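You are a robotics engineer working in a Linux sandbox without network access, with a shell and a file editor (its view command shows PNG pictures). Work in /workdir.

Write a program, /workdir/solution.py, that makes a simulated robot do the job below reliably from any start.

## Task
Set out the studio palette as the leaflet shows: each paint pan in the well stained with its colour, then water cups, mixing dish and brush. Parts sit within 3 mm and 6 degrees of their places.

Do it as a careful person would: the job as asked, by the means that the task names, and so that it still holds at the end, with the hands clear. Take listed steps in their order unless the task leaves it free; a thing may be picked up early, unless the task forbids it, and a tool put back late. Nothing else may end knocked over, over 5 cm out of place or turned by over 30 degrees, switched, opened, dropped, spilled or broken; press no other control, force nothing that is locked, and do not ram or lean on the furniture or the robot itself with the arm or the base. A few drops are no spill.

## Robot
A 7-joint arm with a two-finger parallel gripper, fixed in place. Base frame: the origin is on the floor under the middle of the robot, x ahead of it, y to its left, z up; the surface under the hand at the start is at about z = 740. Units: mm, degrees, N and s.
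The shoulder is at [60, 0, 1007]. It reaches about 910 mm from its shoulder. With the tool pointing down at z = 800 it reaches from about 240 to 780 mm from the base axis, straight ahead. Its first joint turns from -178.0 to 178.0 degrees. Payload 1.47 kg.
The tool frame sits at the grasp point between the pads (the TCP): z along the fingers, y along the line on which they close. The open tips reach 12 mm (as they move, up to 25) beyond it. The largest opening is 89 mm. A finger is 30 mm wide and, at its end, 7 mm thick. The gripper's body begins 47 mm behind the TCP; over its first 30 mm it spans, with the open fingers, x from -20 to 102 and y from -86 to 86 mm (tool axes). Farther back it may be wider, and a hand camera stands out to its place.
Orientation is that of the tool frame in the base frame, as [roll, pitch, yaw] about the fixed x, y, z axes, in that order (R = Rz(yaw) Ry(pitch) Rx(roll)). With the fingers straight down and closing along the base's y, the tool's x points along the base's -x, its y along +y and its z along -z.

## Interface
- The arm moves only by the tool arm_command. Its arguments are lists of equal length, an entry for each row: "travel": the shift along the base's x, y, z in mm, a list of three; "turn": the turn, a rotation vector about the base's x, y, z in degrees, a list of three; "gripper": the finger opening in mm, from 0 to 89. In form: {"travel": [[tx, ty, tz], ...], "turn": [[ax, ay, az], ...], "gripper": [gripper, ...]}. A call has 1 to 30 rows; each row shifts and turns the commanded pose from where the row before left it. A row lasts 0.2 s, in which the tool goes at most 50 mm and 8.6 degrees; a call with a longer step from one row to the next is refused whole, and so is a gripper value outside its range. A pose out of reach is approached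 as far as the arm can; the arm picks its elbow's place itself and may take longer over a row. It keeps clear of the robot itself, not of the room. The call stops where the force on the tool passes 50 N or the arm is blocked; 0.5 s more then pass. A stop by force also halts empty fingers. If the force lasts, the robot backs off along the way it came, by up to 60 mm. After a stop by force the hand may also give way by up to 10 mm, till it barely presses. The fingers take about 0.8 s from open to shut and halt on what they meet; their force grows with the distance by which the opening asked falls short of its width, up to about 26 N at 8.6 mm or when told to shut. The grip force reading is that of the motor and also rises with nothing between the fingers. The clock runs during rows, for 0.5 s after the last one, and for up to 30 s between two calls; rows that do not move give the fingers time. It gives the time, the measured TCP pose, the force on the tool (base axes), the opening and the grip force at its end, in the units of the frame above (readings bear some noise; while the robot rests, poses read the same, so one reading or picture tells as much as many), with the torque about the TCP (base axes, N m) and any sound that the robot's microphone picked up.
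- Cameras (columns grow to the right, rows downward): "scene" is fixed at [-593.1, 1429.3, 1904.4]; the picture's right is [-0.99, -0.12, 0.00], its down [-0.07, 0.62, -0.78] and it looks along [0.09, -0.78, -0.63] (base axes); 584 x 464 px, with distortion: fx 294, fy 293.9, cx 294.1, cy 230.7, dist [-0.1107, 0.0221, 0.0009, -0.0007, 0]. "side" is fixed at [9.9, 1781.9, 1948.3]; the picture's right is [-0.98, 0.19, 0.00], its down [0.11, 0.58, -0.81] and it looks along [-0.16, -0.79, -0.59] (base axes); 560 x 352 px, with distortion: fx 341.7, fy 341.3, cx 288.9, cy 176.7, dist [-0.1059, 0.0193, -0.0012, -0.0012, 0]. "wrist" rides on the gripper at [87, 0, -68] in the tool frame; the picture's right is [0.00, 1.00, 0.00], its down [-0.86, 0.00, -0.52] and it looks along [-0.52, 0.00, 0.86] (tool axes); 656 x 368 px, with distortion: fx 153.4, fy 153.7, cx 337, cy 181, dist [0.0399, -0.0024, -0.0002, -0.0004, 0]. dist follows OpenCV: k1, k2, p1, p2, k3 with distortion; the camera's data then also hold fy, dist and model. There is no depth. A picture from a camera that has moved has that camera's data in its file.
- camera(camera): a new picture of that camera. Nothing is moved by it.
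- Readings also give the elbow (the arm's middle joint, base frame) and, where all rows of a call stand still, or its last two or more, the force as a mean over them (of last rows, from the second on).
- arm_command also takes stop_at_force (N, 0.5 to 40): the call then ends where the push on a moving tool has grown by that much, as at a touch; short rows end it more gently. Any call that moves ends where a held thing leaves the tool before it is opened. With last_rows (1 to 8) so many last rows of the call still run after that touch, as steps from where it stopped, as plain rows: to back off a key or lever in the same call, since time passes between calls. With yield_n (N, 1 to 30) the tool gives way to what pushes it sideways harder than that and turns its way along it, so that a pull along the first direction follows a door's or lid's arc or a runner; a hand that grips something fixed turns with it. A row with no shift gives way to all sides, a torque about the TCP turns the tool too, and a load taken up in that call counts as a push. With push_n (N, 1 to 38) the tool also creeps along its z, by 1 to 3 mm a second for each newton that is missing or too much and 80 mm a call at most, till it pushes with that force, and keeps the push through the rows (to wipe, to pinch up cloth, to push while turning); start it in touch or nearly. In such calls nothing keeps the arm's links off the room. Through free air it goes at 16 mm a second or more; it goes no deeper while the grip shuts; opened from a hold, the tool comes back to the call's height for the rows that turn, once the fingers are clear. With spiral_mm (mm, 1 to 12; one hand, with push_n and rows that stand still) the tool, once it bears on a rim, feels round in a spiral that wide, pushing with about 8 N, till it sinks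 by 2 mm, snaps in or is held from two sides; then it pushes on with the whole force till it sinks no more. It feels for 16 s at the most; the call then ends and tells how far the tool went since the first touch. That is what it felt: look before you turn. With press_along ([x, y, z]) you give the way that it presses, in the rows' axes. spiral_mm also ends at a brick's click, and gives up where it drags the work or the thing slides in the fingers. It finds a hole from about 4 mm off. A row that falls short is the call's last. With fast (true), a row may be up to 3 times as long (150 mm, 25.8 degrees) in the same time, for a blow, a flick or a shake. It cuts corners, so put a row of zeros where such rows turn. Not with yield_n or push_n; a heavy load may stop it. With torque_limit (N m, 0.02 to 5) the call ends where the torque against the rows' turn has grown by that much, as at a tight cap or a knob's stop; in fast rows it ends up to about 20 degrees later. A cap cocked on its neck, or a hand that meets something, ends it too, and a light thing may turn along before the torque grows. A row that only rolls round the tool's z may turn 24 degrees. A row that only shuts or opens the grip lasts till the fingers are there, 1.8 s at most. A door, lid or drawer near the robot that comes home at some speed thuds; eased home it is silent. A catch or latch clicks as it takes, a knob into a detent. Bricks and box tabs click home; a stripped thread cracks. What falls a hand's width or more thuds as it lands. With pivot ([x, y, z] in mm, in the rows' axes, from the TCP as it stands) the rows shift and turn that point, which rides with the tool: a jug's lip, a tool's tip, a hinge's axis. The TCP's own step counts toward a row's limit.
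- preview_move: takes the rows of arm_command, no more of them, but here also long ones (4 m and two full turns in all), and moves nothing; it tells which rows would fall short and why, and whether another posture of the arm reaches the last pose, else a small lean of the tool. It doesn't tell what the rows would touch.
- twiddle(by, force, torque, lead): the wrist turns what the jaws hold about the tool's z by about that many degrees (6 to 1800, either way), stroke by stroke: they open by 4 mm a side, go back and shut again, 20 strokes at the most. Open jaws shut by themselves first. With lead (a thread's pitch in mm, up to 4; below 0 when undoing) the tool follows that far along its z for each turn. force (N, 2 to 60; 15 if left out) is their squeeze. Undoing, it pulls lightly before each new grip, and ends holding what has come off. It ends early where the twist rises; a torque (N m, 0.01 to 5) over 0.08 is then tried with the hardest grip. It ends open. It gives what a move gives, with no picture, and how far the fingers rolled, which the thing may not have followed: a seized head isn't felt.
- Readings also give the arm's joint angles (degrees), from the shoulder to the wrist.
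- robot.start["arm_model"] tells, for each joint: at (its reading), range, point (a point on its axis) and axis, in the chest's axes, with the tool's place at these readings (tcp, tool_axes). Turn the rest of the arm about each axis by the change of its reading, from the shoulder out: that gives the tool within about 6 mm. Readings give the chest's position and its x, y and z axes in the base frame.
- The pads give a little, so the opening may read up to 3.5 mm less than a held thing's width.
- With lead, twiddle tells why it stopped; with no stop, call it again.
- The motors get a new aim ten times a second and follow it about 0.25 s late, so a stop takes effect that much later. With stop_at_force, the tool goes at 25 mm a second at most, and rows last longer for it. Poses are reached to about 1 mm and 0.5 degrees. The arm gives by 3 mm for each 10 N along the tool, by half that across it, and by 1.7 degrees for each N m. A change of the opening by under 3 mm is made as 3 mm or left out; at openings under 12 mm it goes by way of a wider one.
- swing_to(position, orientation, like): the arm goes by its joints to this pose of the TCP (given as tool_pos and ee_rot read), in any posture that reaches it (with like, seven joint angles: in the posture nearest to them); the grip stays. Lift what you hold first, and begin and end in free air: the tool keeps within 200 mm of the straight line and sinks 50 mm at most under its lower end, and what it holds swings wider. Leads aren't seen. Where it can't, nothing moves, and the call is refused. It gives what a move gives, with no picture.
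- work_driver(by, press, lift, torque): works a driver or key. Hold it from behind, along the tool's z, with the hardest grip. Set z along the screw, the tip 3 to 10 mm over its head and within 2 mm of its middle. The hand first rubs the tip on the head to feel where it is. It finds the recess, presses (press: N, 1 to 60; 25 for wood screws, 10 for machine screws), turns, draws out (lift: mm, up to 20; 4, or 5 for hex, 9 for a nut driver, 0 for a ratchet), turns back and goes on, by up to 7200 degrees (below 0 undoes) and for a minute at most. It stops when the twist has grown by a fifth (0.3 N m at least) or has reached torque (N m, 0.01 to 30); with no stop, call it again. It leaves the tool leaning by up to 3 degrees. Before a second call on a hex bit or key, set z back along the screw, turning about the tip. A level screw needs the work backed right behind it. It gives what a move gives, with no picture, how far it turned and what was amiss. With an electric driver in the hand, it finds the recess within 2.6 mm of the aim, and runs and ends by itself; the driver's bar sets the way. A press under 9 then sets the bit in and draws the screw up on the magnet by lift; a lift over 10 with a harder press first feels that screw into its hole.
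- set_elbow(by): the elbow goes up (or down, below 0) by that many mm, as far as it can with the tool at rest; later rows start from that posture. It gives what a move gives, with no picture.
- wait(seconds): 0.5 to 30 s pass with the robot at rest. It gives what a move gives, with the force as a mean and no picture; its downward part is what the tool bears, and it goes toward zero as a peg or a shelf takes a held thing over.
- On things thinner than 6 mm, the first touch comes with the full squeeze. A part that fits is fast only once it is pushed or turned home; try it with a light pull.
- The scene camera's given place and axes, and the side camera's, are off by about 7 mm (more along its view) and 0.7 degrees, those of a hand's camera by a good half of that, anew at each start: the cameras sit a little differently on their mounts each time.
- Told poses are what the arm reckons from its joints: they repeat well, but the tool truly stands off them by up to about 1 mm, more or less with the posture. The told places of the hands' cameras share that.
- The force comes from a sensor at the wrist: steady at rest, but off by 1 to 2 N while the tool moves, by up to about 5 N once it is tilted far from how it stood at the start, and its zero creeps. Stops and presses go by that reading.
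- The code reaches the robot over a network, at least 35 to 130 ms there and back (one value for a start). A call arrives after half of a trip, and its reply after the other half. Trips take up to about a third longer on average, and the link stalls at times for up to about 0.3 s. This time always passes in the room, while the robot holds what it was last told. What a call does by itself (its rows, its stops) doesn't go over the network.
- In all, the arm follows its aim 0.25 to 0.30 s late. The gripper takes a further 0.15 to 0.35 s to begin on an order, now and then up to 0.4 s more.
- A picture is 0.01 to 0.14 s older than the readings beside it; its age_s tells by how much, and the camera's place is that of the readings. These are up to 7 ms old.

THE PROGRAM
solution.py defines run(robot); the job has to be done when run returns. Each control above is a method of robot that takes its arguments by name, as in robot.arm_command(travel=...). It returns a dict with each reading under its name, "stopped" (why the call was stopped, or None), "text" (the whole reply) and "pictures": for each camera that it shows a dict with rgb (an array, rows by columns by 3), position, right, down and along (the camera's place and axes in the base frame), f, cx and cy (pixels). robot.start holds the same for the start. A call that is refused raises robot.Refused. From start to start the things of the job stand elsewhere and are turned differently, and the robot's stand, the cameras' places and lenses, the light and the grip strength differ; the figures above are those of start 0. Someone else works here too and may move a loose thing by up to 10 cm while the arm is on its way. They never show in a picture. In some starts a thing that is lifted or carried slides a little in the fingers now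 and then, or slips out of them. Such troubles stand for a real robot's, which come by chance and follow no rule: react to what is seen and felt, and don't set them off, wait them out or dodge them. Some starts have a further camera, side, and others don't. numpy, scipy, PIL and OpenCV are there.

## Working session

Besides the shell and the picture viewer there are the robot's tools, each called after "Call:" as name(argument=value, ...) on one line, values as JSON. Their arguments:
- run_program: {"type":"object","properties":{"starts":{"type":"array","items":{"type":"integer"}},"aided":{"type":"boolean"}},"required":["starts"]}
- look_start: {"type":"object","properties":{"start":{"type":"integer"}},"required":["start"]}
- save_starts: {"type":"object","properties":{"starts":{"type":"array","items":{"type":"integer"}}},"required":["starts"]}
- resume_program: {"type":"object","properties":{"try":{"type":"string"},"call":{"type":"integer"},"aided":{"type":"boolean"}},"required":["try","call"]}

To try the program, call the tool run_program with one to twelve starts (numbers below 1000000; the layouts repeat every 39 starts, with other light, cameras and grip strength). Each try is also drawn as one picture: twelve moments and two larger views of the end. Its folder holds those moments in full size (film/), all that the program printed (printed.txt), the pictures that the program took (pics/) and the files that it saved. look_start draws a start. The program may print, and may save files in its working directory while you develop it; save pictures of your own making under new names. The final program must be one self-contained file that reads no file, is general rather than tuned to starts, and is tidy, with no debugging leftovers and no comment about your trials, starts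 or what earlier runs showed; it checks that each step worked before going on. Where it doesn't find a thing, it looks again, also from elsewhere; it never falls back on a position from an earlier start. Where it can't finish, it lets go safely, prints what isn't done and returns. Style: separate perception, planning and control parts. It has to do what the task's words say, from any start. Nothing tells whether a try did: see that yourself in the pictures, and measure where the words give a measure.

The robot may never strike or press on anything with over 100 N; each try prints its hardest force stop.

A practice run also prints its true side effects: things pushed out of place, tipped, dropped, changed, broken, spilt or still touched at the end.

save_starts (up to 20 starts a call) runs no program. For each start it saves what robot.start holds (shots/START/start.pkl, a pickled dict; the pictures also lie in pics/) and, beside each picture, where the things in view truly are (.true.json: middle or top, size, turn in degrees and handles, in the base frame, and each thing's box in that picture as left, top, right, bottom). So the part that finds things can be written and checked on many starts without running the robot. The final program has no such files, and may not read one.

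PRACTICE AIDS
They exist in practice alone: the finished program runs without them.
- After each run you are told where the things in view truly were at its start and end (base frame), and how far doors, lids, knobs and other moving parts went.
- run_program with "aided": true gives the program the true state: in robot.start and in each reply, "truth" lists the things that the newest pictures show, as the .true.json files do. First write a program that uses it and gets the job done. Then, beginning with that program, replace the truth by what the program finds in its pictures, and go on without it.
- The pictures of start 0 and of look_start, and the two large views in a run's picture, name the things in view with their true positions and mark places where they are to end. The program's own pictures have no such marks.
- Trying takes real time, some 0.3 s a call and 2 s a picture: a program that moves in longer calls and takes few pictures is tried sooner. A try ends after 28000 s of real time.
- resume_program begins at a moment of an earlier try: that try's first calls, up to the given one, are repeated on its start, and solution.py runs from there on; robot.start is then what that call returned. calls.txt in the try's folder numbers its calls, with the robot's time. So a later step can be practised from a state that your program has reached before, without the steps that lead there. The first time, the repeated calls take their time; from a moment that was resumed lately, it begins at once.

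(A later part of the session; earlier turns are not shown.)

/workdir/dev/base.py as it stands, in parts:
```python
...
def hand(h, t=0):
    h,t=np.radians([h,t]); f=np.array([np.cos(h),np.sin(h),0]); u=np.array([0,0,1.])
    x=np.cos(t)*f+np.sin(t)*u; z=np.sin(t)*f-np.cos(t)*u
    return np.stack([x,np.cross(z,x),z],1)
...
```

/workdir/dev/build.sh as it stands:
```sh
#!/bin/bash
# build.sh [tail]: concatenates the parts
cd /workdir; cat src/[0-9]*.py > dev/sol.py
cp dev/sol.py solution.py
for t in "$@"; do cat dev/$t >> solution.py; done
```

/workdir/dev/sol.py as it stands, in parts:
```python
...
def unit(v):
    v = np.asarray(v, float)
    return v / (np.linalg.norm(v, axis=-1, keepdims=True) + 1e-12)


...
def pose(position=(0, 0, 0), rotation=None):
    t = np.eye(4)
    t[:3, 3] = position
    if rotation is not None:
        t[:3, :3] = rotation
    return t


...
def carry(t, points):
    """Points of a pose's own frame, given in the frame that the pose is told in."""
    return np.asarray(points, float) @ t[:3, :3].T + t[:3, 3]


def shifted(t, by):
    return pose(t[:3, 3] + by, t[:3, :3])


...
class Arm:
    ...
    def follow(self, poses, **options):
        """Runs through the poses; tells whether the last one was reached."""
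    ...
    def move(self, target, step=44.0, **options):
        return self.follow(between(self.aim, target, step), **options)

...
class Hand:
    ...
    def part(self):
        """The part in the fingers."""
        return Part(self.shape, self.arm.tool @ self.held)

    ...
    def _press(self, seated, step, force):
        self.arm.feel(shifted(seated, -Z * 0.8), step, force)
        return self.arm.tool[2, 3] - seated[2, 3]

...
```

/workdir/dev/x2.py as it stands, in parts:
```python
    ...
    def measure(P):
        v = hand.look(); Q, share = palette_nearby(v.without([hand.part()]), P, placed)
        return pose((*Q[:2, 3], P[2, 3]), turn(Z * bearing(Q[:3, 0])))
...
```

```bash
cd /workdir; cat src/70_job.py
```

```text
# =============================================================================
# The job
# =============================================================================

TOLERANCE = np.array([2.1, 3.0, 5.5])
ATTEMPTS, SURVEYS = 12, 12


class Job:
    """Finds the things and sets them out one by one."""

    def __init__(self, robot):
        self.robot = robot
        self.arm = Arm(robot)
        self.hand = Hand(self.arm)
        self.kinematics = self.arm.kinematics
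        self.ground = None
        self.parts, self.placed, self.dropped = {}, set(), set()
        self.cradle, self.fixtures = [], []
        self.surveys = 0

    # Looking ---------------------------------------------------------------

    def others(self, *names):
        return [part for name, part in self.parts.items() if name not in names]

    def loose(self, name):
        """The names of the other parts that are yet to be placed."""
        return [other for other in self.parts if other != name and other not in self.placed]

    def mark(self, name, placed):
        self.placed = self.placed | {name} if placed else self.placed - {name}
        self.lay_palette(self.ground.palette)

    def room(self, name=None):
        """The room for handling the named part, or for moving about among all of them."""
        return Room(self.ground, self.others(name), self.cradle + self.fixtures, 14.0 * bool(self.dropped))

    def look_at(self, room, point, distance, heading, lean):
        """A picture of a point, from as near to the wished side as the arm and the room allow."""
        if self.hand.held is None:
            self.arm.grip = OPEN
        changes = sorted(itertools.product((0, -25, 25, -50, 50, -90, 90), (0, 12, -12, 25, -25, 40), (0, 0.35)),
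                         key=lambda change: np.abs(change) @ (0.5, 1, 30))
        inward, tries = unit((self.kinematics.shoulder - point) * (1, 1, 0)), 0
        for aside, more, back in changes:
            tool = viewpoint(point + inward * back * distance, distance, heading + aside, lean + more, room.cruise)
            if tries < 3 and room.is_open(tool, OPEN) and self.kinematics.posture(tool) is not None:
                tries += 1
                if self.arm.travel(tool, room):
                    return [self.arm.look()]
        return []

    def spot_the_palette(self):
        """A picture that shows the palette and its rough pose; the hand turns about to find it."""
        arm, start = self.arm, self.arm.raised(self.arm.tool, TABLE_GUESS + 300)
        for angle in (None, 0, 35, -35, 70, -70, 105, -105):
            if angle is not None and not arm.swing(pose(turn(Z * angle) @ (420, 0, start[2, 3]), hand_axes(angle, 15))):
                continue
            view = arm.look()
            palette, score = spot_palette(view)
            if score > 0.45:
                palette, share = calibrate([view], palette, arm.mount)
                if share > 0.5:
                    return view, palette
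        raise Trouble("the palette is not in sight")

    def find_palette(self):
        """Measures the palette and the camera's mount from several sides and by a light touch."""
        arm = self.arm
        view, palette = self.spot_the_palette()
        views, room = [view], Room(Ground(palette))
        for distance, aside, lean in ((230, 0, 20), (190, 60, 35), (170, 110, 0), (190, -50, 30),
                                      (160, -110, -5), (150, 0, 50), (150, -60, -15)):
            views += self.look_at(room, palette[:3, 3], distance, self.kinematics.azimuth(palette[:3, 3]) + aside, lean)
            palette, share = calibrate(views, palette, arm.mount)
        if share < 0.5:
            raise Trouble("the palette could not be measured")
        spots = [carry(palette, (x, -90, tip_reach(0))) for x in (-130, 130)]
        spot = min(spots, key=lambda s: abs(np.linalg.norm(s[:2]) - 480))
        touch = pose(spot, hand_axes(self.kinematics.azimuth(spot)))
        arm.grip = 0.0
        if arm.travel(shifted(touch, Z * 8), room) and not arm.feel(shifted(touch, -Z * 4), 1.0, 2):
            arm.follow([arm.aim])
            if abs(arm.tool[2, 3] - spot[2]) < 3.5:
                palette = calibrate(views, shifted(palette, Z * (arm.tool[2, 3] - spot[2])), arm.mount, True)[0]
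        arm.move(shifted(arm.aim, Z * 40))
        self.ground = Ground(palette)
        return views

    def palette_in(self, view, hidden=()):
        """The palette's pose as a close picture shows it, or None; notes it if the palette has slid."""
        view = view.without(hidden)
        palette, share = palette_nearby(view, self.ground.palette, self.placed)
        if share < 0.65:
            rival = palette_nearby(view, self.ground.palette, self.placed, far=True)
            palette, share = rival if rival[1] > share + 0.1 else (palette, share)
        if share < 0.5:
            return None
        if np.abs(difference(self.ground.palette, palette) * (1, 1, 0, 0, 0, 2)).max() > 1:
            self.lay_palette(self.ground.on_the_mat(palette))
        return palette

    def lay_palette(self, palette):
        self.ground.lay_palette(palette, self.placed)
        self.parts.update({name: at_home(name, palette) for name in self.placed})

    def find_palette_again(self):
        """Looks from high above for a palette that is not where it was."""
        centre = self.ground.palette[:3, 3]
        for aside in (0, 50, -50):
            for view in self.look_at(self.room(), centre, 260, self.kinematics.azimuth(centre) + aside, 10):
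                rough = spot_palette(view, centre[2])[0]
                palette, share = palette_nearby(view, rough, self.placed, far=True)
                if share > 0.5:
                    return self.lay_palette(self.ground.on_the_mat(palette))
        raise Trouble("the palette is not in sight")

    def survey(self, views=()):
        """Looks all round the palette, each time from other sides, and takes stock of the loose parts."""
        palette, room, views = self.ground.palette, self.room(), list(views)
        twist = (0, 40, -40)[self.surveys % 3]
        for x, y, aside, lean in SURVEY:
            point = carry(palette, (x, y, 0))
            views += self.look_at(room, point, 190, self.kinematics.azimuth(point) + aside + twist, lean)
        self.ground = Ground(palette, views)
        earlier, self.parts = self.parts, {}
        self.lay_palette(palette)
        self.take_stock(views, self.surveys > 0)
        self.find_cups(views, [earlier[cup] for cup in CUPS if cup in earlier])
        for name, part in earlier.items():
            if name not in self.parts and distinct([part], self.others()):
                self.parts[name] = part
        self.surveys += 1
        self.note_cradle()

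    def take_stock(self, views, thorough):
        """Finds dish, brush and pans in pictures of the whole mat."""
        ground = self.ground
        low, high = ground.surroundings()
        for name, box in (("mixing dish", (low + 30, high - 30)), ("brush", ((-80, 110), (80, 180))),
                          ("brush", (low + 30, high - 30))):
            if name not in self.parts:
                found = candidates(name, views, ground, *box, self.others())
                self.parts.update({name: part for part in found if part.score > SURE[part.shape]})
        missing = [name for name in PAN_WELLS if name not in self.parts]
        if missing:
            fits = search([PAINTED_PAN, WHITE_PAN], views, ground, low, high, thorough)
            self.parts.update(name_pans(fits, missing, views, ground, self.others()))

    def find_cups(self, views, earlier):
        """A cup shows little from afar, so each likely spot is looked at closely."""
        missing = [name for name in CUPS if name not in self.parts]
        if not missing:
            return
        low, high = self.ground.surroundings()
        likely = candidates(CUPS[0], views, self.ground, low, high, self.others(), 6, self.surveys > 0)
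        for guess in distinct(earlier + likely):
            if missing and distinct([guess], self.others()):
                cup = self.look_closely(missing[0], guess)[0]
                if cup and distinct([cup], self.others()):
                    self.parts[missing.pop(0)] = cup

    def note_cradle(self):
        """A brush that lies above the mat is on its cradle, which stays behind."""
        brush = self.parts.get("brush")
        if brush and not self.cradle and not self.ground.is_on_palette(brush.centre):
            if brush.centre[2] - self.ground.height(brush.centre) > BRUSH_RADIUS + 5:
                axes = pose(brush.centre, turn(Z * bearing(brush.pose[:3, 2])))
                self.cradle = [carry(axes, corners((x - 5, -14, -10), (x + 5, 14, 6))) for x in (-FORK_X, FORK_X)]

    def inspect(self, part, distance=135):
        """Close pictures of a part from two sides, or three if it does not lie flat."""
        room, heading = self.room(), self.kinematics.azimuth(part.centre)
        sides = [(heading + aside, 0) for aside in (-50, 50)]
        if part.shape is not BRUSH and part.tilt > 135:
            sides = [(heading + aside, -10) for aside in (-75, 0, 75)]
        elif part.shape is not BRUSH and part.tilt > 45:
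            axis = heading + wrap(bearing(part.pose[:3, 2]) - heading, 180)
            sign = -1 if axis > heading else 1
            sides = [(axis + sign * aside, lean) for aside, lean in ((15, -8), (90, 20), (165, -8))]
        elif distance > 135 or (part.shape is not BRUSH and part.tilt > 6):
            sides = [(heading + aside, lean) for aside, lean in ((-85, 0), (0, 15), (85, 0))]
        if self.kinematics.spin(self.arm.tool) > 0:
            sides.reverse()
        distance += 0.6 * (part.shape.radius - 25)
        return [view for side in sides for view in self.look_at(room, part.centre, distance, *side)]

    def nearby(self, name, views, point, reach, count=1):
        spot = self.ground.local(point)[:2]
        return views and candidates(name, views, self.ground, spot - reach, spot + reach, self.others(name), count)

    def look_closely(self, name, guess):
        """The named part if it lies about as guessed, or None, and close pictures of the spot."""
        views = self.inspect(guess)
        part = confirmed(name, guess, views, self.ground) if views else None
        if part and abs(part.tilt - guess.tilt) < 30:
            return part, views
        for other in self.nearby(name, views, guess.centre, 16):
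            views = self.inspect(other) + views
            return confirmed(name, other, views, self.ground), views
        return None, views

    def seek(self, name, guess):
        """The same for a part that may have been moved, or have bounced, some way off."""
        part, views = self.look_closely(name, guess)
        for distance in () if part else (200, 240):
            views = self.inspect(Part(PAINTED_PAN, pose(guess.centre)), distance)
            for other in self.nearby(name, views, guess.centre, 128, 3):
                part, views = self.look_closely(name, other)
                if part:
                    return part, views
        return part, views

    def find(self, name):
        """Where the named part is now, and close pictures of it; looks ever more widely."""
        for again in (False, True, True):
            if again and self.surveys < SURVEYS:
                self.survey()
            if name in self.parts:
                part, views = self.seek(name, self.parts[name])
                if part:
                    self.parts[name] = part = Part(part.shape, levelled(part), part.score)
                    return part, views
                del self.parts[name]
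        raise Lost("it was not found")

    def aligned(self, views, hidden=()):
        """Those of the pictures that show the palette, freed by it of the arm's small errors."""
        seen = [(view, self.palette_in(view, hidden)) for view in views]
        return [view.aligned(palette, self.ground.palette) for view, palette in seen if palette is not None]

    def sits_right(self, name, views):
        """Whether aligned pictures show the named part seated in its place; a cup may have jammed aslant."""
        palette, shape = self.ground.palette, SHAPES[name]
        views = [view.without(self.others(name)) for view in views] if shape is DISH else views
        part = fit_part(shape, palette @ HOMES[name], views, LEVEL)
        if len(views) > 1:
            askew = fit_part(shape, palette @ HOMES[name], views)
            if shape is CUP and askew.tilt > 3.2 and askew.score > 1.15 * part.score:
                return False
            part = askew if askew.score > 1.25 * part.score else part
        least = SURE[shape] * (0.6 if shape is CUP else 0.7)
        return part.score > least and (off_home(name, part, palette) < TOLERANCE).all()

    def is_home(self, name, views):
        """Whether a part that has just been seen or let go is in its place."""
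        part = self.parts[name]
        return ((off_home(name, part, self.ground.palette) < TOLERANCE + (3, 2, 3)).all()
                and self.sits_right(name, self.aligned(views, [part])))

    # Handling --------------------------------------------------------------

    def pick(self, name, part, views, aside=False):
        """Picks a part up by the best plan that the arm can carry out, after a last look."""
        arm, room = self.arm, self.room(name)
        for plan in Planner(self.kinematics, room, self.hand.snags).plans(name, part, aside):
            tool = part.pose @ plan.grip
            arm.grip = plan.width + plan.slack
            if not arm.travel(backed(tool, HOVER), room, [backed(tool, HOVER / 2), tool, shifted(tool, Z * 40)]):
                continue
            view = arm.look()
            last = fit_part(part.shape, part.pose, [view], LEVEL)
            if last.score < 0.5 * part.score or np.linalg.norm(last.centre - part.centre) > 3:
                raise Trouble("the part has moved")
            part = fit_part(part.shape, part.pose, [view, view, *views[:3]], (2, 2, 0.1, 0.1, 0.1, 3))
            self.hand.take(part, plan.grip, plan.width)
            return plan
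        return None

    def carry_to(self, name, tool, height):
        """Brings the held part to a height above a pose of the hand."""
        arrived = self.arm.travel(shifted(tool, Z * height), self.room(name), [tool])
        self.hand.check_hold()
        if not arrived:
            raise Trouble("the place is out of reach")

    def line_up(self, name, home, height):
        """Holds the part so high over its place; gives the hand's pose that will seat it."""
        arm, hand = self.arm, self.hand
        for _ in range(4):
            over = shifted(self.ground.palette @ home @ inverse(hand.held), Z * height)
            if np.abs(difference(arm.aim, over)).max() > 12:
                self.carry_to(name, shifted(over, -Z * height), height)
            view = hand.look()
            hand.check_hold()
            palette = self.palette_in(view, [hand.part()])
            if palette is None:
                self.find_palette_again()
                continue
            seated = self.ground.on_the_mat(palette) @ home @ inverse(hand.held)
            change = np.abs(difference(arm.aim, shifted(seated, Z * height))).max()
            if change <= 12:
                arm.move(shifted(seated, Z * height))
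            if change < 3:
                return seated
        raise Trouble("the part could not be lined up")

    def put_home(self, name, plan):
        """Lines the held part up over its place, lowers it in and lets go."""
        arm, hand = self.arm, self.hand
        height = WELL_DEPTH + 8
        for attempt in range(3):
            seated = self.line_up(name, plan.home, height)
            short = hand.lower(seated)
            if short > 4.2 and attempt == 2 and hand.shape is not BRUSH:
                short = hand.jiggle(seated)
            hand.check_hold()
            if short < 4.2:
                self.parts[name] = hand.let_go(Z)
                return
            arm.move(shifted(seated, Z * height))
        raise Trouble("the part does not go in")

    def set_down(self, name, tool):
        """Sets the held part down on the mat, for a new grip."""
        arm, hand = self.arm, self.hand
        self.carry_to(name, tool, 30)
        arm.feel(shifted(tool, -Z * 5), 1.5, 3, 12)
        if arm.tool[2, 3] - tool[2, 3] > 9 and hand.is_holding():
            self.fixtures.append(hand.part().centre + corners((-35, -35, -10), (35, 35, 5)))
            raise Blocked("something lies on that spot")
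        part = hand.let_go(-arm.tool[:3, 2])
        self.parts[name] = Part(part.shape, self.as_it_falls(part))

    def as_it_falls(self, part):
        """The pose in which a part that is let go will probably come to lie."""
        rotation = part.pose[:3, :3]
        if part.shape is not BRUSH and part.tilt < 45:
            rotation = Rotation.align_vectors([Z], [rotation[:, 2]])[0].as_matrix() @ rotation
        return pose((*part.centre[:2], self.ground.rest_heights(part.shape, rotation[None], part.centre[None])[0, 0]),
                    rotation)

    def free_the_hand(self, name):
        """After a mishap: sets down what the fingers still hold and notes where the part may be."""
        arm, hand = self.arm, self.hand
        if hand.held is None:
            return
        for rank in range(3):
            if hand.is_holding():
                ends = Planner(self.kinematics, self.room(name)).set_downs(hand.part(), inverse(hand.held), hand.width)
                for _, tool, _ in cheapest(ends)[rank:rank + 1]:
                    with contextlib.suppress(Trouble):
                        return self.set_down(name, tool)
        if hand.is_holding():
            arm.feel(shifted(arm.tool, -Z * 150), 3, 3)
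        part = hand.let_go(Z)
        self.parts[name] = Part(part.shape, self.as_it_falls(part))
        self.dropped.add(name)

    def clear_the_way(self, part, gap, names):
        """Moves aside the nearest of the named things within a gap of a part; tells whether there was one."""
        near = {name: np.linalg.norm(self.parts[name].centre - part.centre) / 4 + self.parts[name].gap(part)
                for name in names if self.parts[name].gap(part) < gap}
        for name in sorted(near, key=near.get)[:2]:
            self.mark(name, placed=False)
            try:
                plan = self.pick(name, *self.find(name), aside=True)
                if plan:
                    self.set_down(name, plan.release)
                    return True
            except Lost:
                continue
            finally:
                self.free_the_hand(name)
        return False

    def make_room(self, name, part):
        """For a part that cannot be gripped: moves a loose neighbour aside or, failing that, a placed one."""
        if self.hand.snags:
            self.hand.snags.clear()
        elif not (self.clear_the_way(part, 55, self.loose(name)) or self.clear_the_way(part, 12, list(self.placed))):
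            raise Blocked("there is no way to grip it")

    def bring_home(self, name):
        """One go at a part; tells whether it is then in its place."""
        self.clear_the_way(at_home(name, self.ground.palette), 12, self.loose(name))
        part, views = self.find(name)
        if self.is_home(name, views):
            return True
        plan = self.pick(name, part, views)
        if plan is None:
            self.make_room(name, part)
        elif plan.home is None:
            self.set_down(name, plan.release)
        else:
            self.put_home(name, plan)
            return self.is_home(name, [self.arm.look()])
        return False

    def set_out(self, name):
        """Brings one part to its place, in as many goes as that takes; where it is blocked, looks round anew."""
        self.mark(name, placed=False)
        self.hand.snags.clear()
        last_survey = min(self.surveys + 2, SURVEYS)
        for _ in range(ATTEMPTS):
            try:
                if self.bring_home(name):
                    self.dropped.discard(name)
                    return self.mark(name, placed=True)
            except Lost:
                return
            except Trouble as trouble:
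                self.free_the_hand(name)
                if isinstance(trouble, Blocked) and self.surveys < last_survey:
                    self.survey()

    def doubtful(self):
        """Those placed parts that pictures of the whole palette do not show in their places."""
        palette, room = self.ground.palette, self.room()
        views = []
        for x, y, aside in ((-70, -50, -50), (-70, 50, 50), (70, 50, -50), (70, -50, 50)):
            point = carry(palette, (x, y, 0))
            views += self.look_at(room, point, 160, self.kinematics.azimuth(point) + aside, 5)
        if len(self.aligned(views)) < 2:
            self.find_palette_again()
        views = self.aligned(views)
        return [name for name in HOMES if name in self.placed and not self.sits_right(
            name, best_views(views, self.parts[name].centre, 3, SHAPES[name] is CUP))]

    def work(self):
        self.survey(self.find_palette())
        if len(self.parts) < len(HOMES):
            self.survey()
        due = []
        for stage in STAGES:
            due += stage
            for name in stage:
                self.set_out(name)
            for name in self.doubtful() + [name for name in due if name not in self.placed]:
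                self.set_out(name)

    def withdraw(self):
        self.arm.move(self.arm.raised(self.arm.aim, TABLE_GUESS + 150))
        self.arm.set_grip(OPEN)


# Points of the palette's frame to look at: x, y, the camera's turn from outward and the hand's lean.
SURVEY = ((-170, -130, 0, 15), (-350, -130, -40, 15), (-350, 0, 40, 10), (-330, 150, -30, 15), (-170, 150, 30, 25),
          (0, 150, -20, 30), (170, 150, 40, 25), (220, 120, -70, 10), (350, 150, 0, 15), (340, 110, 70, 5),
          (370, 0, -40, 10), (210, 0, 30, 10), (350, -140, 40, 15), (180, -140, -30, 15), (0, -150, 20, 15))


def run(robot):
    job = Job(robot)
    try:
        job.work()
    except Trouble as trouble:
        print(f"Stopped: {trouble}.")
    job.withdraw()
    undone = [name + " pan" * (name in PAN_WELLS) for name in HOMES if name not in job.placed]
    print("Not set out: " + ", ".join(undone) + "." if undone else "The palette is set out.")
```

```bash
cd /workdir; cat src/00_head.py src/60_arm.py; cat dev/x2.py; cat dev/log.py dev/trace.py dev/drop.py
```

```text
"""Sets out the studio palette: paint pans, water cups, mixing dish and brush.

The file has five parts: geometry and the shapes of things, perception (the
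wrist camera), planning (postures, grips, places), control (the arm) and the
job itself.  Lengths are in mm and angles in degrees; a pose is a 4 x 4 matrix.
"""
import collections
import contextlib
import copy
import functools
import itertools

import cv2
import numpy as np
from scipy.optimize import linear_sum_assignment
from scipy.spatial.transform import Rotation

# =============================================================================
# Geometry
# =============================================================================

X, Y, Z = np.eye(3)


def unit(v):
    v = np.asarray(v, float)
    return v / (np.linalg.norm(v, axis=-1, keepdims=True) + 1e-12)


def turn(vector):
    """Rotation matrix of a rotation vector in degrees."""
    return cv2.Rodrigues(np.radians(np.asarray(vector, float)))[0]


def turn_vector(matrix):
    return Rotation.from_matrix(matrix).as_rotvec(degrees=True)


def angle_between(a, b):
    return float(np.degrees(np.arccos(np.clip(unit(a) @ unit(b), -1, 1))))


def bearing(v):
    return float(np.degrees(np.arctan2(v[1], v[0])))


def wrap(angle, period=360.0):
    return (angle + period / 2) % period - period / 2


def pose(position=(0, 0, 0), rotation=None):
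    t = np.eye(4)
    t[:3, 3] = position
    if rotation is not None:
        t[:3, :3] = rotation
    return t


def inverse(t):
    return pose(-t[:3, 3] @ t[:3, :3], t[:3, :3].T)


def carry(t, points):
    """Points of a pose's own frame, given in the frame that the pose is told in."""
    return np.asarray(points, float) @ t[:3, :3].T + t[:3, 3]


def shifted(t, by):
    return pose(t[:3, 3] + by, t[:3, :3])


def nudged(t, step):
    """A pose shifted by step[:3] and turned by step[3:], in its own axes."""
    return t @ pose(step[:3], turn(step[3:6]))


def difference(a, b):
    """The step that nudges pose a to pose b."""
    d = inverse(a) @ b
    return np.r_[d[:3, 3], turn_vector(d[:3, :3])]


def hand_axes(heading, lean=0.0):
    """Tool axes pointing down, camera toward the heading, fingers leaning that way."""
    return turn(Z * heading) @ turn(-Y * lean) @ np.diag([1.0, -1.0, -1.0])


def corners(low, high):
    return np.array(list(itertools.product(*zip(low, high))), float)


# =============================================================================
# Control
# =============================================================================


# How far the arm may come to rest from where it is told to be.
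STICKING = np.array([0.6, 0.6, 0.6, 0.35, 0.35, 0.35])


class Trouble(Exception):
    """A step did not work out; the job may try it again another way."""


class Lost(Trouble):
    """A part is nowhere to be seen."""


class Blocked(Trouble):
    """Something is in the way that was not known to be there, or that is not there any more."""


class Arm:
    """Moves the tool and keeps track of where it is told to be and where it is."""

    def __init__(self, robot):
        self.robot = robot
        self.kinematics = Kinematics(robot.start)
        self.mount = Mount(robot.start["pictures"]["wrist"], reading_pose(robot.start))
        self.grip = OPEN
        self.load = np.zeros((1, 3))
        self._note(robot.start)
        self.aim = self.tool

    def _note(self, reading):
        self.tool = reading_pose(reading)
        self.opening = float(reading["width"])
        self.joints = np.array(reading["joint angles"], float)
        self.force = np.array(reading["contact_force"], float)

    def _rows(self, poses):
        steps = list(zip([self.aim] + poses, poses))
        return {"travel": [(b[:3, 3] - a[:3, 3]).tolist() for a, b in steps],
                "turn": [turn_vector(b[:3, :3] @ a[:3, :3].T).tolist() for a, b in steps],
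                "gripper": [float(self.grip)] * len(poses)}

    def follow(self, poses, **options):
        """Runs through the poses; tells whether the last one was reached."""
        for first in range(0, len(poses), 30):
            rows = poses[first:first + 30]
            reading = self.robot.arm_command(**self._rows(rows), **options)
            self._note(reading)
            self.aim = nearest_on([self.aim] + rows, self.tool) if reading["stopped"] else rows[-1]
            off = difference(self.aim, self.tool)
            if not options:
                self.aim = nudged(self.aim, off - np.clip(off, -STICKING, STICKING))
            if reading["stopped"] or np.abs(off).max() > 5:
                return False
        return True

    def can_follow(self, poses):
        stride = len(poses) // 29 + 1
        poses = poses[::-1][::stride][::-1]
        try:
            return "would fall short" not in self.robot.preview_move(**self._rows(poses))["text"]
        except self.robot.Refused:
            return False

    def move(self, target, step=44.0, **options):
        return self.follow(between(self.aim, target, step), **options)

        self.grip = float(np.clip(opening, 0, OPEN))
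        self.follow([self.aim])

    def swing(self, target):
        """Goes by the joints into the elbow-up posture of a pose."""
        joints = self.kinematics.posture(target)
        if joints is None:
            return False
        angles = Rotation.from_matrix(target[:3, :3]).as_euler("xyz", degrees=True)
        try:
            reading = self.robot.swing_to(position=target[:3, 3].tolist(),
                                          orientation=angles.tolist(), like=joints.tolist())
        except self.robot.Refused:
            return False
        self._note(reading)
        there = np.linalg.norm(self.tool[:3, 3] - target[:3, 3]) < 3
        self.aim = target if there else self.tool
        return bool(there)

    def feel(self, target, step, force, slow=15.0):
        """Creeps to a pose, the last stretch in small steps; tells whether it got there without a touch."""
        back = self.aim[:3, 3] - target[:3, 3]
        if np.linalg.norm(back) < slow + 5:
            return self.move(target, step, stop_at_force=force)
        near = shifted(target, unit(back) * slow)
        return self.follow(between(self.aim, near, 5) + between(near, target, step), stop_at_force=force)

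    def raised(self, tool, floor):
        """A pose lifted till the hand and what it holds are above a floor."""
        lowest = min(lowest_point(tool, self.grip), carry(tool, self.load)[:, 2].min())
        return shifted(tool, Z * max(0.0, floor - lowest))

    def _through(self, waypoints):
        """Poses from the present aim through waypoints, without steps that lead nowhere."""
        poses = [self.aim]
        for waypoint in waypoints:
            if np.abs(difference(poses[-1], waypoint)).max() > 0.05:
                poses += between(poses[-1], waypoint, 48.0)
        return poses[1:]

    def _routes(self, target, room):
        """Ways up, across and down to a target: straight, or turning well away from tall things."""
        first, last = self.raised(self.aim, room.cruise), self.raised(target, room.cruise)
        for start, end in ((first, last), (room.pulled_in(first), room.pulled_in(last))):
            across = [self.raised(t, room.cruise) for t in self.kinematics.glide(start, end, self.joints)]
            if all(room.is_open(t, self.grip) for t in across[:-1]) or start is not first:
                yield self._through([first, start, *across, last, target]) or [target]

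    def _glide(self, target, room, then):
        for poses in self._routes(target, room):
            if self.can_follow(poses + list(then)):
                if not self.follow(poses):
                    raise Trouble("the arm was stopped on its way")
                return True
        return False

    def travel(self, target, room, then=()):
        """Goes to a target from which the further poses are in reach; tells whether it could.

        Where the straight way would cramp the arm, it first changes posture over the palette.
        """
        freedom = self.kinematics.freedom
        if freedom(self.joints) > 1 and self._glide(target, room, then) and freedom(self.joints) > 0.35:
            return True
        height = room.cruise + 55
        self.follow(self._through([self.raised(self.aim, room.cruise), room.pulled_in(self.raised(self.aim, height))]))
        for over in self._stopovers(target, room.hub):
            if self.swing(room.pulled_in(self.raised(over, height))) and self._glide(target, room, then):
                return True
        return self._glide(target, room, then)

    def _stopovers(self, target, hub):
        """Poses between a hub and a target: first turned as the target is, then plainly upright."""
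        for upright, share in itertools.product((False, True), (0.5, 0.8, 0.0)):
            spot = hub + (target[:3, 3] - hub) * (share, share, 0)
            heading = self.kinematics.azimuth(spot)
            twist = turn(Z * (heading - self.kinematics.azimuth(target[:3, 3])))
            yield pose(spot, hand_axes(heading) if upright else twist @ target[:3, :3])

    def look(self):
        picture = self.robot.camera(camera="wrist")["pictures"]["wrist"]
        return View(picture, self.tool, self.opening, self.mount)




def run(robot):
    import pickle
    c = pickle.load(open('/workdir/runs/022_start168/cal.pkl', 'rb'))
    d = pickle.load(open('/workdir/runs/022_start168/shots.pkl', 'rb'))
    st = dict(robot.start); s0 = pickle.load(open('/workdir/shots/0/start.pkl', 'rb')) if 'arm_model' not in st else st
    arm = Arm.__new__(Arm); arm.robot = robot; arm.mount = Mount(d, reading_pose(d)); arm.mount.error = c['err']; arm.mount.place = c['place']
    arm.grip = 26.0; arm.load = np.zeros((1, 3)); arm._note(robot.start); arm.aim = arm.tool
    hand = Hand(arm); hand.shape = CUP; hand.width = 38.0
    P = nudged(c['frame'], np.array([0.7, 1.1, 0, 0, 0, 0])); home = HOMES['first cup']; placed = set(PAN_WELLS)
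    hand.held = inverse(arm.tool) @ shifted(P @ home, Z * 15)
    rot = arm.tool[:3, :3]
    def measure(P):
        v = hand.look(); Q, share = palette_nearby(v.without([hand.part()]), P, placed)
        return pose((*Q[:2, 3], P[2, 3]), turn(Z * bearing(Q[:3, 0])))
    P = measure(P)
    last = {}
    class Spy:
        Refused = robot.Refused
        def __getattr__(s, n):
            def f(**k):
                r = getattr(robot, n)(**k); last.update(r); return r
            return f
    arm.robot = Spy()
    for k in range(16):
        ang = np.radians(67.5 * k + 10)
        seated = pose(arm.tool[:3, 3] + (carry(P, home[:3, 3]) - hand.part().centre), rot); tilt0 = hand.part().tilt
        off = np.array([np.cos(ang), np.sin(ang), 0]) * 1.1; aim = shifted(seated, off)
        arm.move(shifted(aim, Z * 15)); T0 = np.array(last['wrist_torque']); F0 = np.array(last['contact_force']); short = hand._press(aim, 1.5, 4); txt = [(arm.tool - seated)[:3, 3].round(1)]
        if short > 1.7:
            arm.follow([shifted(arm.aim, -Z * 1.5)] * 2, stop_at_force=30); txt.append('T%s F%s' % ((last['wrist_torque'] - T0).round(2)[:2], (last['contact_force'] - F0).round(1)))
        for a in (0, 180, 90, 270, 45, 225, 135, 315):
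            if short < 1.7: break
            spot = shifted(aim, turn(Z * a) @ X * 1.0)
            arm.move(shifted(spot, Z * (short + 1.5))); short = hand._press(spot, 1.5, 4); txt.append((arm.tool - seated)[:3, 3].round(1))
        arm.move(shifted(arm.aim, Z * 8), 4); arm.move(shifted(seated, Z * 15))
        Q = measure(P)
        print(*txt, 'moved', (carry(Q, home[:3, 3]) - carry(P, home[:3, 3]))[:2].round(1), 'tilt %.1f' % hand.part().tilt)
        P = Q


BUDGET = [1100, 3300]


class _Logged:
    def __init__(s, robot):
        import time
        s._r = robot; s.start = robot.start; s.Refused = robot.Refused; s.last = robot.start
        s.n = 0; s.shots = []; s.truth = robot.start.get('truth'); s.f = open('log.txt', 'w'); s.t0 = time.time(); s.tag = ''

    def note(s, *a):
        print(*a, file=s.f, flush=True)

    def __getattr__(s, name):
        import time, pickle
        def call(**k):
            s.n += 1
            if s.n > BUDGET[0] or time.time() - s.t0 > BUDGET[1]: raise RuntimeError('dev budget')
            opts = {a: b for a, b in k.items() if a not in ('travel', 'turn', 'gripper', 'position', 'orientation', 'like')}
            try:
                r = getattr(s._r, name)(**k)
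            except s.Refused as e:
                s.note('  #%d' % s.n, name, 'REFUSED', e); raise
            if r.get('truth'): s.truth = r['truth']
            if name == 'camera':
                d = dict(r['pictures'][k['camera']]); d.update(tool_pos=s.last['tool_pos'], ee_rot=s.last['ee_rot'], width=s.last['width'], truth=r.get('truth'), tag=s.tag, call=s.n)
                d['rgb'] = cv2.imencode('.png', d['rgb'])[1]
                with open('shots.pkl', 'ab') as f: pickle.dump(d, f)
                s.note('  #%d shot %d %s' % (s.n, len(s.shots), s.tag)); s.shots.append(1)
            elif name == 'preview_move':
                if 'short' in r['text']: s.note('  #%d' % s.n, r['text'][:200])
            else:
                s.last = r
                extra = [l for l in r['text'].split('\n') if l.split(':')[0] not in ('time', 'tool_pos', 'ee_rot', 'contact_force', 'wrist_torque', 'width', 'gripper_force', 'joint angles', 'elbow', 'chest position', 'chest axes') and not l.startswith('joints allow')]
                s.note('  #%d %.0fs' % (s.n, time.time() - s.t0), name[:5], len(k.get('travel', [])), opts or '', r['tool_pos'], r['ee_rot'], 'F', r['contact_force'], 'w', r['width'], r['gripper_force'], 'q', [round(a) for a in r['joint angles']], ' '.join(extra)[:260])
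            return r
        return call


_run = run


def _fmt(x, job):
    if isinstance(x, Part):
        G = job.ground
        return '<%s %s tilt %.0f yaw %.0f s%.2f>' % (x.shape.kind, np.round(G.local(x.centre), 1).tolist(), x.tilt, bearing(x.pose[:3, 0]) - bearing(G.palette[:3, 0]), x.score)
    if isinstance(x, Plan):
        return '<plan %.1f w%.0f+%.0f tz%s %s>' % (x.cost, x.width, x.slack, np.round(x.grip[:3, 2], 2).tolist(), 'home' if x.home is not None else 'stage lean %.0f' % angle_between(x.release[:3, 2], -Z))
    if isinstance(x, View): return 'V'
    if isinstance(x, np.ndarray): return str(np.round(x[:3, 3] if x.shape == (4, 4) else x, 1).tolist())
    if isinstance(x, (list, tuple)): return '[' + ' '.join(_fmt(a, job) for a in x) + ']'
    if isinstance(x, float): return '%.2f' % x
    return str(x)


def run(robot):
    import time, pickle, traceback
    R = _Logged(robot); S = {}; G = globals(); depth = [0]; t0 = time.time(); events = []
    init = Job.__init__
    def __init__(s, r): init(s, r); S['job'] = s
    Job.__init__ = __init__
    def dump():
        j = S['job']
        if j.ground: pickle.dump(dict(P=j.ground.palette, err=j.arm.mount.error, place=j.arm.mount.place, frame=j.ground.frame, truth=R.truth, parts={n: p.pose for n, p in j.parts.items()}), open('cal.pkl', 'wb'))
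    def wrap_(owner, name, after=None, quiet=False):
        f = getattr(owner, name) if owner else G[name]
        def g(*a, **k):
            j = S['job']; args = a[1:] if owner else a
            if not quiet: R.note('>' * (depth[0] + 1), name, _fmt(args, j), '#%d %.0fs' % (R.n, time.time() - t0)); old = R.tag; R.tag = name.replace('look_closely','seek') + ':' + (args[0] if args and isinstance(args[0], str) else old.split(':')[-1])
            depth[0] += 1
            try: r = f(*a, **k)
            except Trouble as e:
                R.note('!' * depth[0], name, 'TROUBLE', e)
                if not getattr(e, 'told', 0): e.told = 1; events.append('%s %s #%d' % (R.tag, e, R.n))
                raise
            finally:
                depth[0] -= 1
                if not quiet: R.tag = old
            R.note('<' * (depth[0] + 1), name, _fmt(r, j), after(j, args, r) if after else '')
            return r
        setattr(owner, name, g) if owner else G.__setitem__(name, g)
    def ev(text): events.append('%s #%d' % (text, R.n)); return ''
    def stock(j, a, r):
        dump(); m = [n for n in HOMES if n not in j.parts]
        if m or S.get('surveyed'): ev('survey missing %s' % m)
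        S['surveyed'] = 1
        return '\n' + '\n'.join('=   %s %s' % (n, _fmt(p, j)) for n, p in j.parts.items())
    wrap_(Job, 'find_palette', lambda j, a, r: (dump(), np.round(j.ground.palette[:3, 3], 1), np.round(j.arm.mount.error, 2)))
    wrap_(Job, 'survey', stock)
    for n in ('find_palette_again', 'seek', 'look_closely', 'pick', 'put_home', 'free_the_hand', 'set_out', 'bring_home'): wrap_(Job, n)
    wrap_(Job, 'set_down', lambda j, a, r: ev('staged ' + a[0]))
    wrap_(Job, 'clear_the_way', lambda j, a, r: ev('cleared %s' % a[1]) if r else '', True)
    wrap_(Job, 'doubtful', lambda j, a, r: (dump(), ev('doubtful %s' % r) if r else ''))
    wrap_(Job, 'sits_right', lambda j, a, r: '%s %s %s' % (a[0], _fmt([S['prev'], S['fit']][len(a[1]) < 2:], j), off_home(a[0], S['fit'], j.ground.palette).round(1)), True)
    wrap_(Job, 'is_home', lambda j, a, r: '' if r or len(a[1]) > 1 else ev('unseated ' + a[0]), True)
    wrap_(Hand, 'take', lambda j, a, r: _fmt(j.hand.held, j))
    def dh(h): return '%s p%.1f' % ((h[:3, 3] - S['held'][:3, 3]).round(1), turn_vector(h[:3, :3] @ S['held'][:3, :3].T)[1])
    wrap_(Hand, 'look', lambda j, a, r: 'held %s | firm %.2f slid %.2f %s %s' % (dh(j.hand.held), S['prev'].score, S['fit'].score, dh(inverse(r.tool) @ S['fit'].pose), ev('slid %s %s' % (R.tag.split(':')[-1], dh(j.hand.held))) if np.abs(difference(S['held'], j.hand.held)).max() > 4 else ''), True)
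    wrap_(Job, 'lay_palette', lambda j, a, r: np.round(difference(j.ground.frame, a[0]), 1), True)
    wrap_(Hand, 'lower', lambda j, a, r: ev('short %.1f %s' % (r, R.tag.split(':')[-1])) if r > 2.5 else '', True)
    wrap_(Hand, 'jiggle', lambda j, a, r: ev('jiggled %.1f' % r), True)
    wrap_(None, 'palette_nearby', lambda j, a, r: np.round(difference(a[1], r[0]), 2), True)
    wrap_(None, 'confirmed', lambda j, a, r: 'best %s' % _fmt(S.get('best'), j), True)
    wrap_(None, 'candidates', None, True)
    fo = Arm.follow
    def follow(s, poses, **k):
        r = fo(s, poses, **k); d = difference(poses[-1], s.tool)
        if r and np.abs(d).max() > 1: R.note('    off', d.round(1))
        return r
    Arm.follow = follow
    fp, br, tk = G['fit_part'], G['best_reading'], Hand.take
    def fit(*a, **k): S['prev'] = S.get('fit'); S['fit'] = fp(*a, **k); return S['fit']
    def best(*a, **k): S['best'] = br(*a, **k); return S['best']
    def take(s, *a): tk(s, *a); S['held'] = s.held
    G['fit_part'], G['best_reading'], Hand.take = fit, best, take
    try: _run(R)
    except Exception: R.note(traceback.format_exc()); print(traceback.format_exc()[-200:])
    R.note('EVENTS', '; '.join(events))
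    print('%.0fs #%d' % (time.time() - t0, R.n), '; '.join(e for e in events if not e.startswith('staged'))[:400])


def _droppy():
    import random
    rnd = random.Random(); done = set(); ct = Job.carry_to; state = {}
    def carry_to(s, name, tool, height):
        if name not in done and (name in ('mixing dish', 'brush') or rnd.random() < (0.7 if 'cup' in name else 0.25)):
            state['on'] = (s, name); done.add(name)
        try: return ct(s, name, tool, height)
        finally: state.clear()
    Job.carry_to = carry_to
    fo = Arm.follow
    def follow(s, poses, **k):
        if state and len(poses) > 4:
            j, name = state.pop('on')
            on = [i for i, p in enumerate(poses[:-1]) if j.ground.is_on_palette(p[:3, 3], 10)] or list(range(1, len(poses) - 1))
            i = rnd.choice(on); g = s.grip
            if i > 1: fo(s, poses[:i - 1])
            s.grip = j.hand.width + 10; fo(s, poses[max(i - 1, 0):i + 2]); s.grip = g; fo(s, [s.aim])
            j.robot.note('FORCED DROP', name, np.round(j.ground.local(s.tool[:3, 3])))
            return False
        return fo(s, poses, **k)
    Arm.follow = follow


_droppy()
BUDGET[:] = [1700, 4500]
```

```bash
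cd /workdir; python3 - <<'E'
s=open('dev/x2.py').read()
i=s.index("    for k in range(16):")
s=s[:i]+'''    for k in range(18):
        ang = np.radians(100 * k + 10)
        seated = pose(arm.tool[:3, 3] + (carry(P, home[:3, 3]) - hand.part().centre), rot)
        off = np.array([np.cos(ang), np.sin(ang), 0]) * 1.1; aim = shifted(seated, off)
        arm.move(shifted(aim, Z * 15)); F0 = arm.force; short = hand._press(aim, 1.5, 4); txt = [(arm.tool - seated)[:3, 3].round(1)]
        for a in range(4):
            if short < 1.7: break
            arm.follow([shifted(arm.aim, -Z * 1.5)] * 3); push = (arm.force - F0); txt.append('F%s' % push.round(1))
            aim = shifted(aim, unit(push * (1, 1, 0)) * 0.9)
            arm.move(shifted(aim, Z * (short + 2))); F0 = arm.force; short = hand._press(aim, 1.5, 4); txt.append((arm.tool - seated)[:3, 3].round(1))
        arm.move(shifted(arm.aim, Z * 8), 4); arm.move(shifted(seated, Z * 15))
        Q = measure(P)
        print(*txt, 'moved', (carry(Q, home[:3, 3]) - carry(P, home[:3, 3]))[:2].round(1))
        P = Q
'''
open('dev/x3.py','w').write(s)
E
dev/build.sh x3.py
```

```text
(no output)
```

Call:
resume_program(try="022_start168", call=506)

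```text
start 168: the program ran to its end; ended at 1000 s after 274 calls; force stops 0; side effects: pal cup1 is still touched; picture: runs/025_start168/film.png
truly, at the start (base frame, mm): green paint pan middle [620.0, 144.0, 759.0], turned -41.0 degrees; teal paint pan middle [567.0, 91.0, 759.0], turned -52.0 degrees; blue paint pan middle [740.0, 175.0, 759.0], turned -170.0 degrees; black paint pan middle [280.0, 318.0, 759.0], turned -6.0 degrees; grey paint pan middle [663.0, 180.0, 759.0], turned 7.0 degrees; brown paint pan middle [232.0, 366.0, 759.0], turned 13.0 degrees; purple paint pan middle [112.0, 568.0, 753.0], turned 123.0 degrees; pink paint pan middle [283.0, 684.0, 759.0], turned 134.0 degrees; red paint pan middle [422.0, 154.0, 756.0], turned -76.0 degrees; orange paint pan middle [789.0, 211.0, 759.0], turned 51.0 degrees; gold paint pan middle [688.0, 81.0, 759.0], turned 6.0 degrees; yellow paint pan middle [232.0, 576.0, 759.0], turned 146.0 degrees; beige paint pan middle [204.0, 623.0, 759.0], turned 178.0 degrees; white paint pan middle [677.0, 256.0, 759.0], turned 41.0 degrees; mixing dish middle [322.0, 598.0, 766.0], turned -41.0 degrees; small water cup middle [535.0, 153.0, 768.0], turned 47.0 degrees
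truly, at the end (base frame, mm): green paint pan middle [457.0, 483.0, 765.0], turned -46.0 degrees; teal paint pan middle [489.0, 450.0, 765.0], turned -46.0 degrees; blue paint pan middle [520.0, 417.0, 765.0], turned 134.0 degrees; black paint pan middle [552.0, 385.0, 765.0], turned 134.0 degrees; grey paint pan middle [584.0, 351.0, 765.0], turned 134.0 degrees; brown paint pan middle [569.0, 295.0, 765.0], turned 44.0 degrees; purple paint pan middle [536.0, 264.0, 765.0], turned 44.0 degrees; pink paint pan middle [480.0, 251.0, 765.0], turned 134.0 degrees; red paint pan middle [448.0, 284.0, 765.0], turned -46.0 degrees; orange paint pan middle [416.0, 317.0, 765.0], turned -46.0 degrees; gold paint pan middle [385.0, 351.0, 765.0], turned -46.0 degrees; yellow paint pan middle [353.0, 384.0, 765.0], turned 134.0 degrees; beige paint pan middle [367.0, 440.0, 765.0], turned 44.0 degrees; white paint pan middle [401.0, 471.0, 765.0], turned 44.0 degrees; mixing dish middle [322.0, 597.0, 766.0], turned -41.0 degrees; small water cup middle [535.0, 153.0, 768.0], turned 47.0 degrees
] moved [-0.1  0.1]
[-0.9  0.2  2.7] F[0.4 1.6 2.6] [-0.3  1.2  2.8] F[-0.1  0.4  2.8] [-0.2  1.3  2.8] F[-0.7 -0.1  2.8] [-1.1  1.3  1.9] F[ 0.1 -1.1  3.9] [-1.7  0.6  1.8] moved [-0.2 -0.2]
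[ 0.5 -0.9  7.1] F[-0.3  0.   3.1] [ 0.3 -1.1  7.2] F[-0.5  0.1  2.7] [-0.7  0.   3.6] F[1.2 2.4 2.7] [-0.8  0.   3.6] F[-1.4 -0.7  2.3] [-0.9 -0.2  3.8] moved [0.1 0. ]
[0.6 1.1 4.4] F[-0.3 -0.1  3.1] [-0.6  1.   2.8] F[-0.3  0.   2.7] [-1.   0.7  2.9] F[-0.6 -0.2  3.1] [-1.9  0.8  3.7] F[-0.5  1.   2.5] [-2.4  1.3  3.5] moved [-0.  -0.4]
[-0.9  0.9  2.8] F[-0.2  0.   2.8] [-1.   0.8  2.8] F[-0.1 -0.3  2.2] [-1.9  0.3  1.9] F[-0.9 -1.   2.5] [-2.5 -0.5  1.9] F[-3.1 -3.   7.4] [-2.3 -0.7  1.6] moved [-1.5 -1.7]
[-0.9 -0.1  3.4] F[-0.5  2.4  2.2] [-0.9 -0.2  3.4] F[-1.5 -1.3  3. ] [-1.  -0.3  3.4] F[-0.5 -0.4  2.9] [-1.3 -0.9  3.2] F[-1.7 -1.1  3.1] [-1.8 -2.1  4.1] moved [-0.9 -1.7]
[0.1 1.  3.2] F[-1.5  2.   1.8] [0.3 1.1 3.2] F[0.5 1.  1.6] [0.4 1.1 3.1] F[-0.9 -0.8  2.4] [0.1 0.8 3.1] F[ 0.  -0.4  2.7] [0.1 0.6 3.2] moved [ 0.3 -0.1]
[0.1 1.3 3.3] F[-0.2  0.1  2.8] [-0.5  1.5  1.5] moved [-0.1  0.1]
[-0.8 -0.   3.6] F[-0.3  0.   2.9] [-1.5  0.6  3.6] F[-0.4  0.4  1.7] [-1.8  0.9  3.8] F[-0.9  0.5  2.1] [-2.6  1.1  4.8] F[-0.6 -0.7  1.1] [-3.   1.   4.8] moved [0. 0.]
[ 0.6 -1.2  7. ] F[0.3 0.  2.9] [-0.2  0.6  3.1] F[-3.   2.6  2.2] [-0.   0.3  3.3] F[-0.5  0.6  1.7] [-0.2 -0.   3.4] F[-1.   0.2  3.2] [-0.8  0.1  3. ] moved [ 0.  -0.1]
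[0.6 1.1 4.5] F[-2.   1.9  2.5] [0.2 1.2 3.2] F[-0.4  0.1  2.6] [-0.3  1.6  1.8] F[-2.7 -1.8  7.4] [-1.1  0.8  1.7] moved [ 0.2 -0.1]
[-0.9  0.5  3.3] F[-0.4  0.3  3. ] [-1.2  1.4  1.6] moved [-0.2  0.2]
[-0.7 -0.2  3.6] F[1.4 2.  2.8] [-0.8 -0.   3.2] F[-1.6 -1.1  2.2] [-0.9 -0.2  3.7] F[0.2 0.9 2.3] [-0.4  0.7  1.8] F[-2.  -1.6  4.1] [-1.2  0.2  1.7] moved [-0.1 -0.5]
[0.2 1.1 3.2] F[-1.2  2.3  2.3] [-0.2  0.7  3.1] F[-1.2  0.8  2. ] [0.1 0.9 3.1] F[-0.2  0.2  1.8] [-0.2  0.9  3.3] F[0.9 0.2 2. ] [0.1 1.3 3.2] moved [ 0.4 -0.2]
[0.1 1.5 4.9] F[-0.5 -0.4  3. ] [-0.4  1.3  3.1] F[-1.8  0.8  3.3] [-0.7  1.1  3. ] F[ 0.4 -0.4  2.6] [-0.6  1.2  3. ] F[0.4 1.  2. ] [-0.2  1.6  3. ] moved [-0.3  0.3]
[-0.8  0.3  3.3] F[0.8 1.3 2.8] [-0.1  1.1  2.8] F[0.3 1.1 2.7] [-0.6  2.   2.1] F[-0.4 -0.1  2.5] [-0.7  1.9  2. ] F[-0.3 -0.2  2.7] [-1.9  1.4  1.9] moved [-0.2 -0.4]
[ 0.4 -1.2  7.3] F[-0.4  0.4  2.9] [-0.8  0.7  3.1] F[-0.8  2.4  2.3] [-0.8  0.6  3.1] F[-1.8 -0.4  3. ] [-1.   0.4  3.1] F[-0.5 -0.7  2.8] [-1.3 -0.8  3.7] moved [-0.4 -0.6]
```

```bash
cd /workdir; dev/build.sh log.py trace.py; grep -h "TROUBLE" runs/01[5-9]*/log.txt runs/02[0-2]*/log.txt | sed 's/^!* //' | sort | uniq -c | sort -rn | head -30; grep -l "Traceback" runs/0{15,16,17,18,19,20,21,22}*/log.txt; for r in runs/020*; do echo $r; tail -n 3 $r/printed.txt | cut -c1-250; done
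```

```text
    152 bring_home TROUBLE there is no way to grip it
    133 bring_home TROUBLE the arm was stopped on its way
    117 put_home TROUBLE the arm was stopped on its way
     29 set_down TROUBLE the arm was stopped on its way
     21 bring_home TROUBLE it was not found
     14 take TROUBLE the fingers met something
     14 pick TROUBLE the fingers met something
     14 bring_home TROUBLE the fingers met something
     12 pick TROUBLE the part has moved
     12 bring_home TROUBLE the part has moved
     11 put_home TROUBLE the part does not go in
     11 bring_home TROUBLE the part does not go in
      5 bring_home TROUBLE the part is not in the fingers
      4 take TROUBLE the part is not in the fingers
      4 set_down TROUBLE the place is out of reach
      4 pick TROUBLE the part is not in the fingers
      3 set_down TROUBLE something lies on that spot
      1 put_home TROUBLE the part is not in the fingers
      1 put_home TROUBLE the part could not be lined up
      1 clear_the_way TROUBLE the arm was stopped on its way
      1 bring_home TROUBLE the place is out of reach
      1 bring_home TROUBLE the part could not be lined up
runs/015_start11/log.txt
runs/015_start12/log.txt
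runs/015_start14/log.txt
runs/015_start16/log.txt
runs/015_start5/log.txt
runs/015_start7/log.txt
runs/016_start17/log.txt
runs/018_start24/log.txt
runs/018_start25/log.txt
runs/018_start26/log.txt
runs/018_start30/log.txt
runs/018_start31/log.txt
runs/018_start33/log.txt
runs/020_start42/log.txt
runs/020_start41
The palette is set out.
2469s #1361 put_home:grey the arm was stopped on its way #101; put_home:brown the arm was stopped on its way #415; put_home:first cup the arm was stopped on its way #597; survey missing [] #792; jiggled 0.4 #811; put_home:second cup the arm was stopp
runs/020_start42
RuntimeError: dev budget

3169s #1701 put_home:grey the arm was stopped on its way #107; put_home:teal the arm was stopped on its way #254; put_home:purple the arm was stopped on its way #380; put_home:orange the arm was stopped on its way #543; put_home:first cup the arm was
runs/020_start43
Not set out: brush.
1779s #967 put_home:grey the arm was stopped on its way #104; set_down:black the arm was stopped on its way #192; set_down:orange the arm was stopped on its way #488; jiggled -0.4 #603; set_down:second cup the arm was stopped on its way #658; put_hom
runs/020_start45
Not set out: second cup.
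2978s #1675 put_home:black the arm was stopped on its way #160; put_home:teal the arm was stopped on its way #240; set_down:purple the arm was stopped on its way #401; put_home:yellow the arm was stopped on its way #502; put_home:second cup the arm w
runs/020_start48
The palette is set out.
1839s #967 put_home:brown the arm was stopped on its way #300; take:yellow the part is not in the fingers #352; put_home:yellow the arm was stopped on its way #387; put_home:orange the arm was stopped on its way #466; put_home:red the arm was stopped
runs/020_start55
The palette is set out.
1867s #953 put_home:black the arm was stopped on its way #127; put_home:first cup the arm was stopped on its way #486; survey missing [] #666; put_home:second cup the arm was stopped on its way #758; put_home:mixing dish the arm was stopped on its wa
runs/020_start76
The palette is set out.
1897s #971 put_home:black the arm was stopped on its way #126; put_home:green the arm was stopped on its way #246; put_home:brown the arm was stopped on its way #396; set_down:yellow the arm was stopped on its way #456; put_home:orange the arm was st
runs/020_start97
Not set out: brush.
2984s #1602 survey missing ['second cup'] #137; survey missing ['second cup'] #255; take:blue the fingers met something #314; take:blue the fingers met something #326; take:blue the fingers met something #338; take:blue the fingers met something #350
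```

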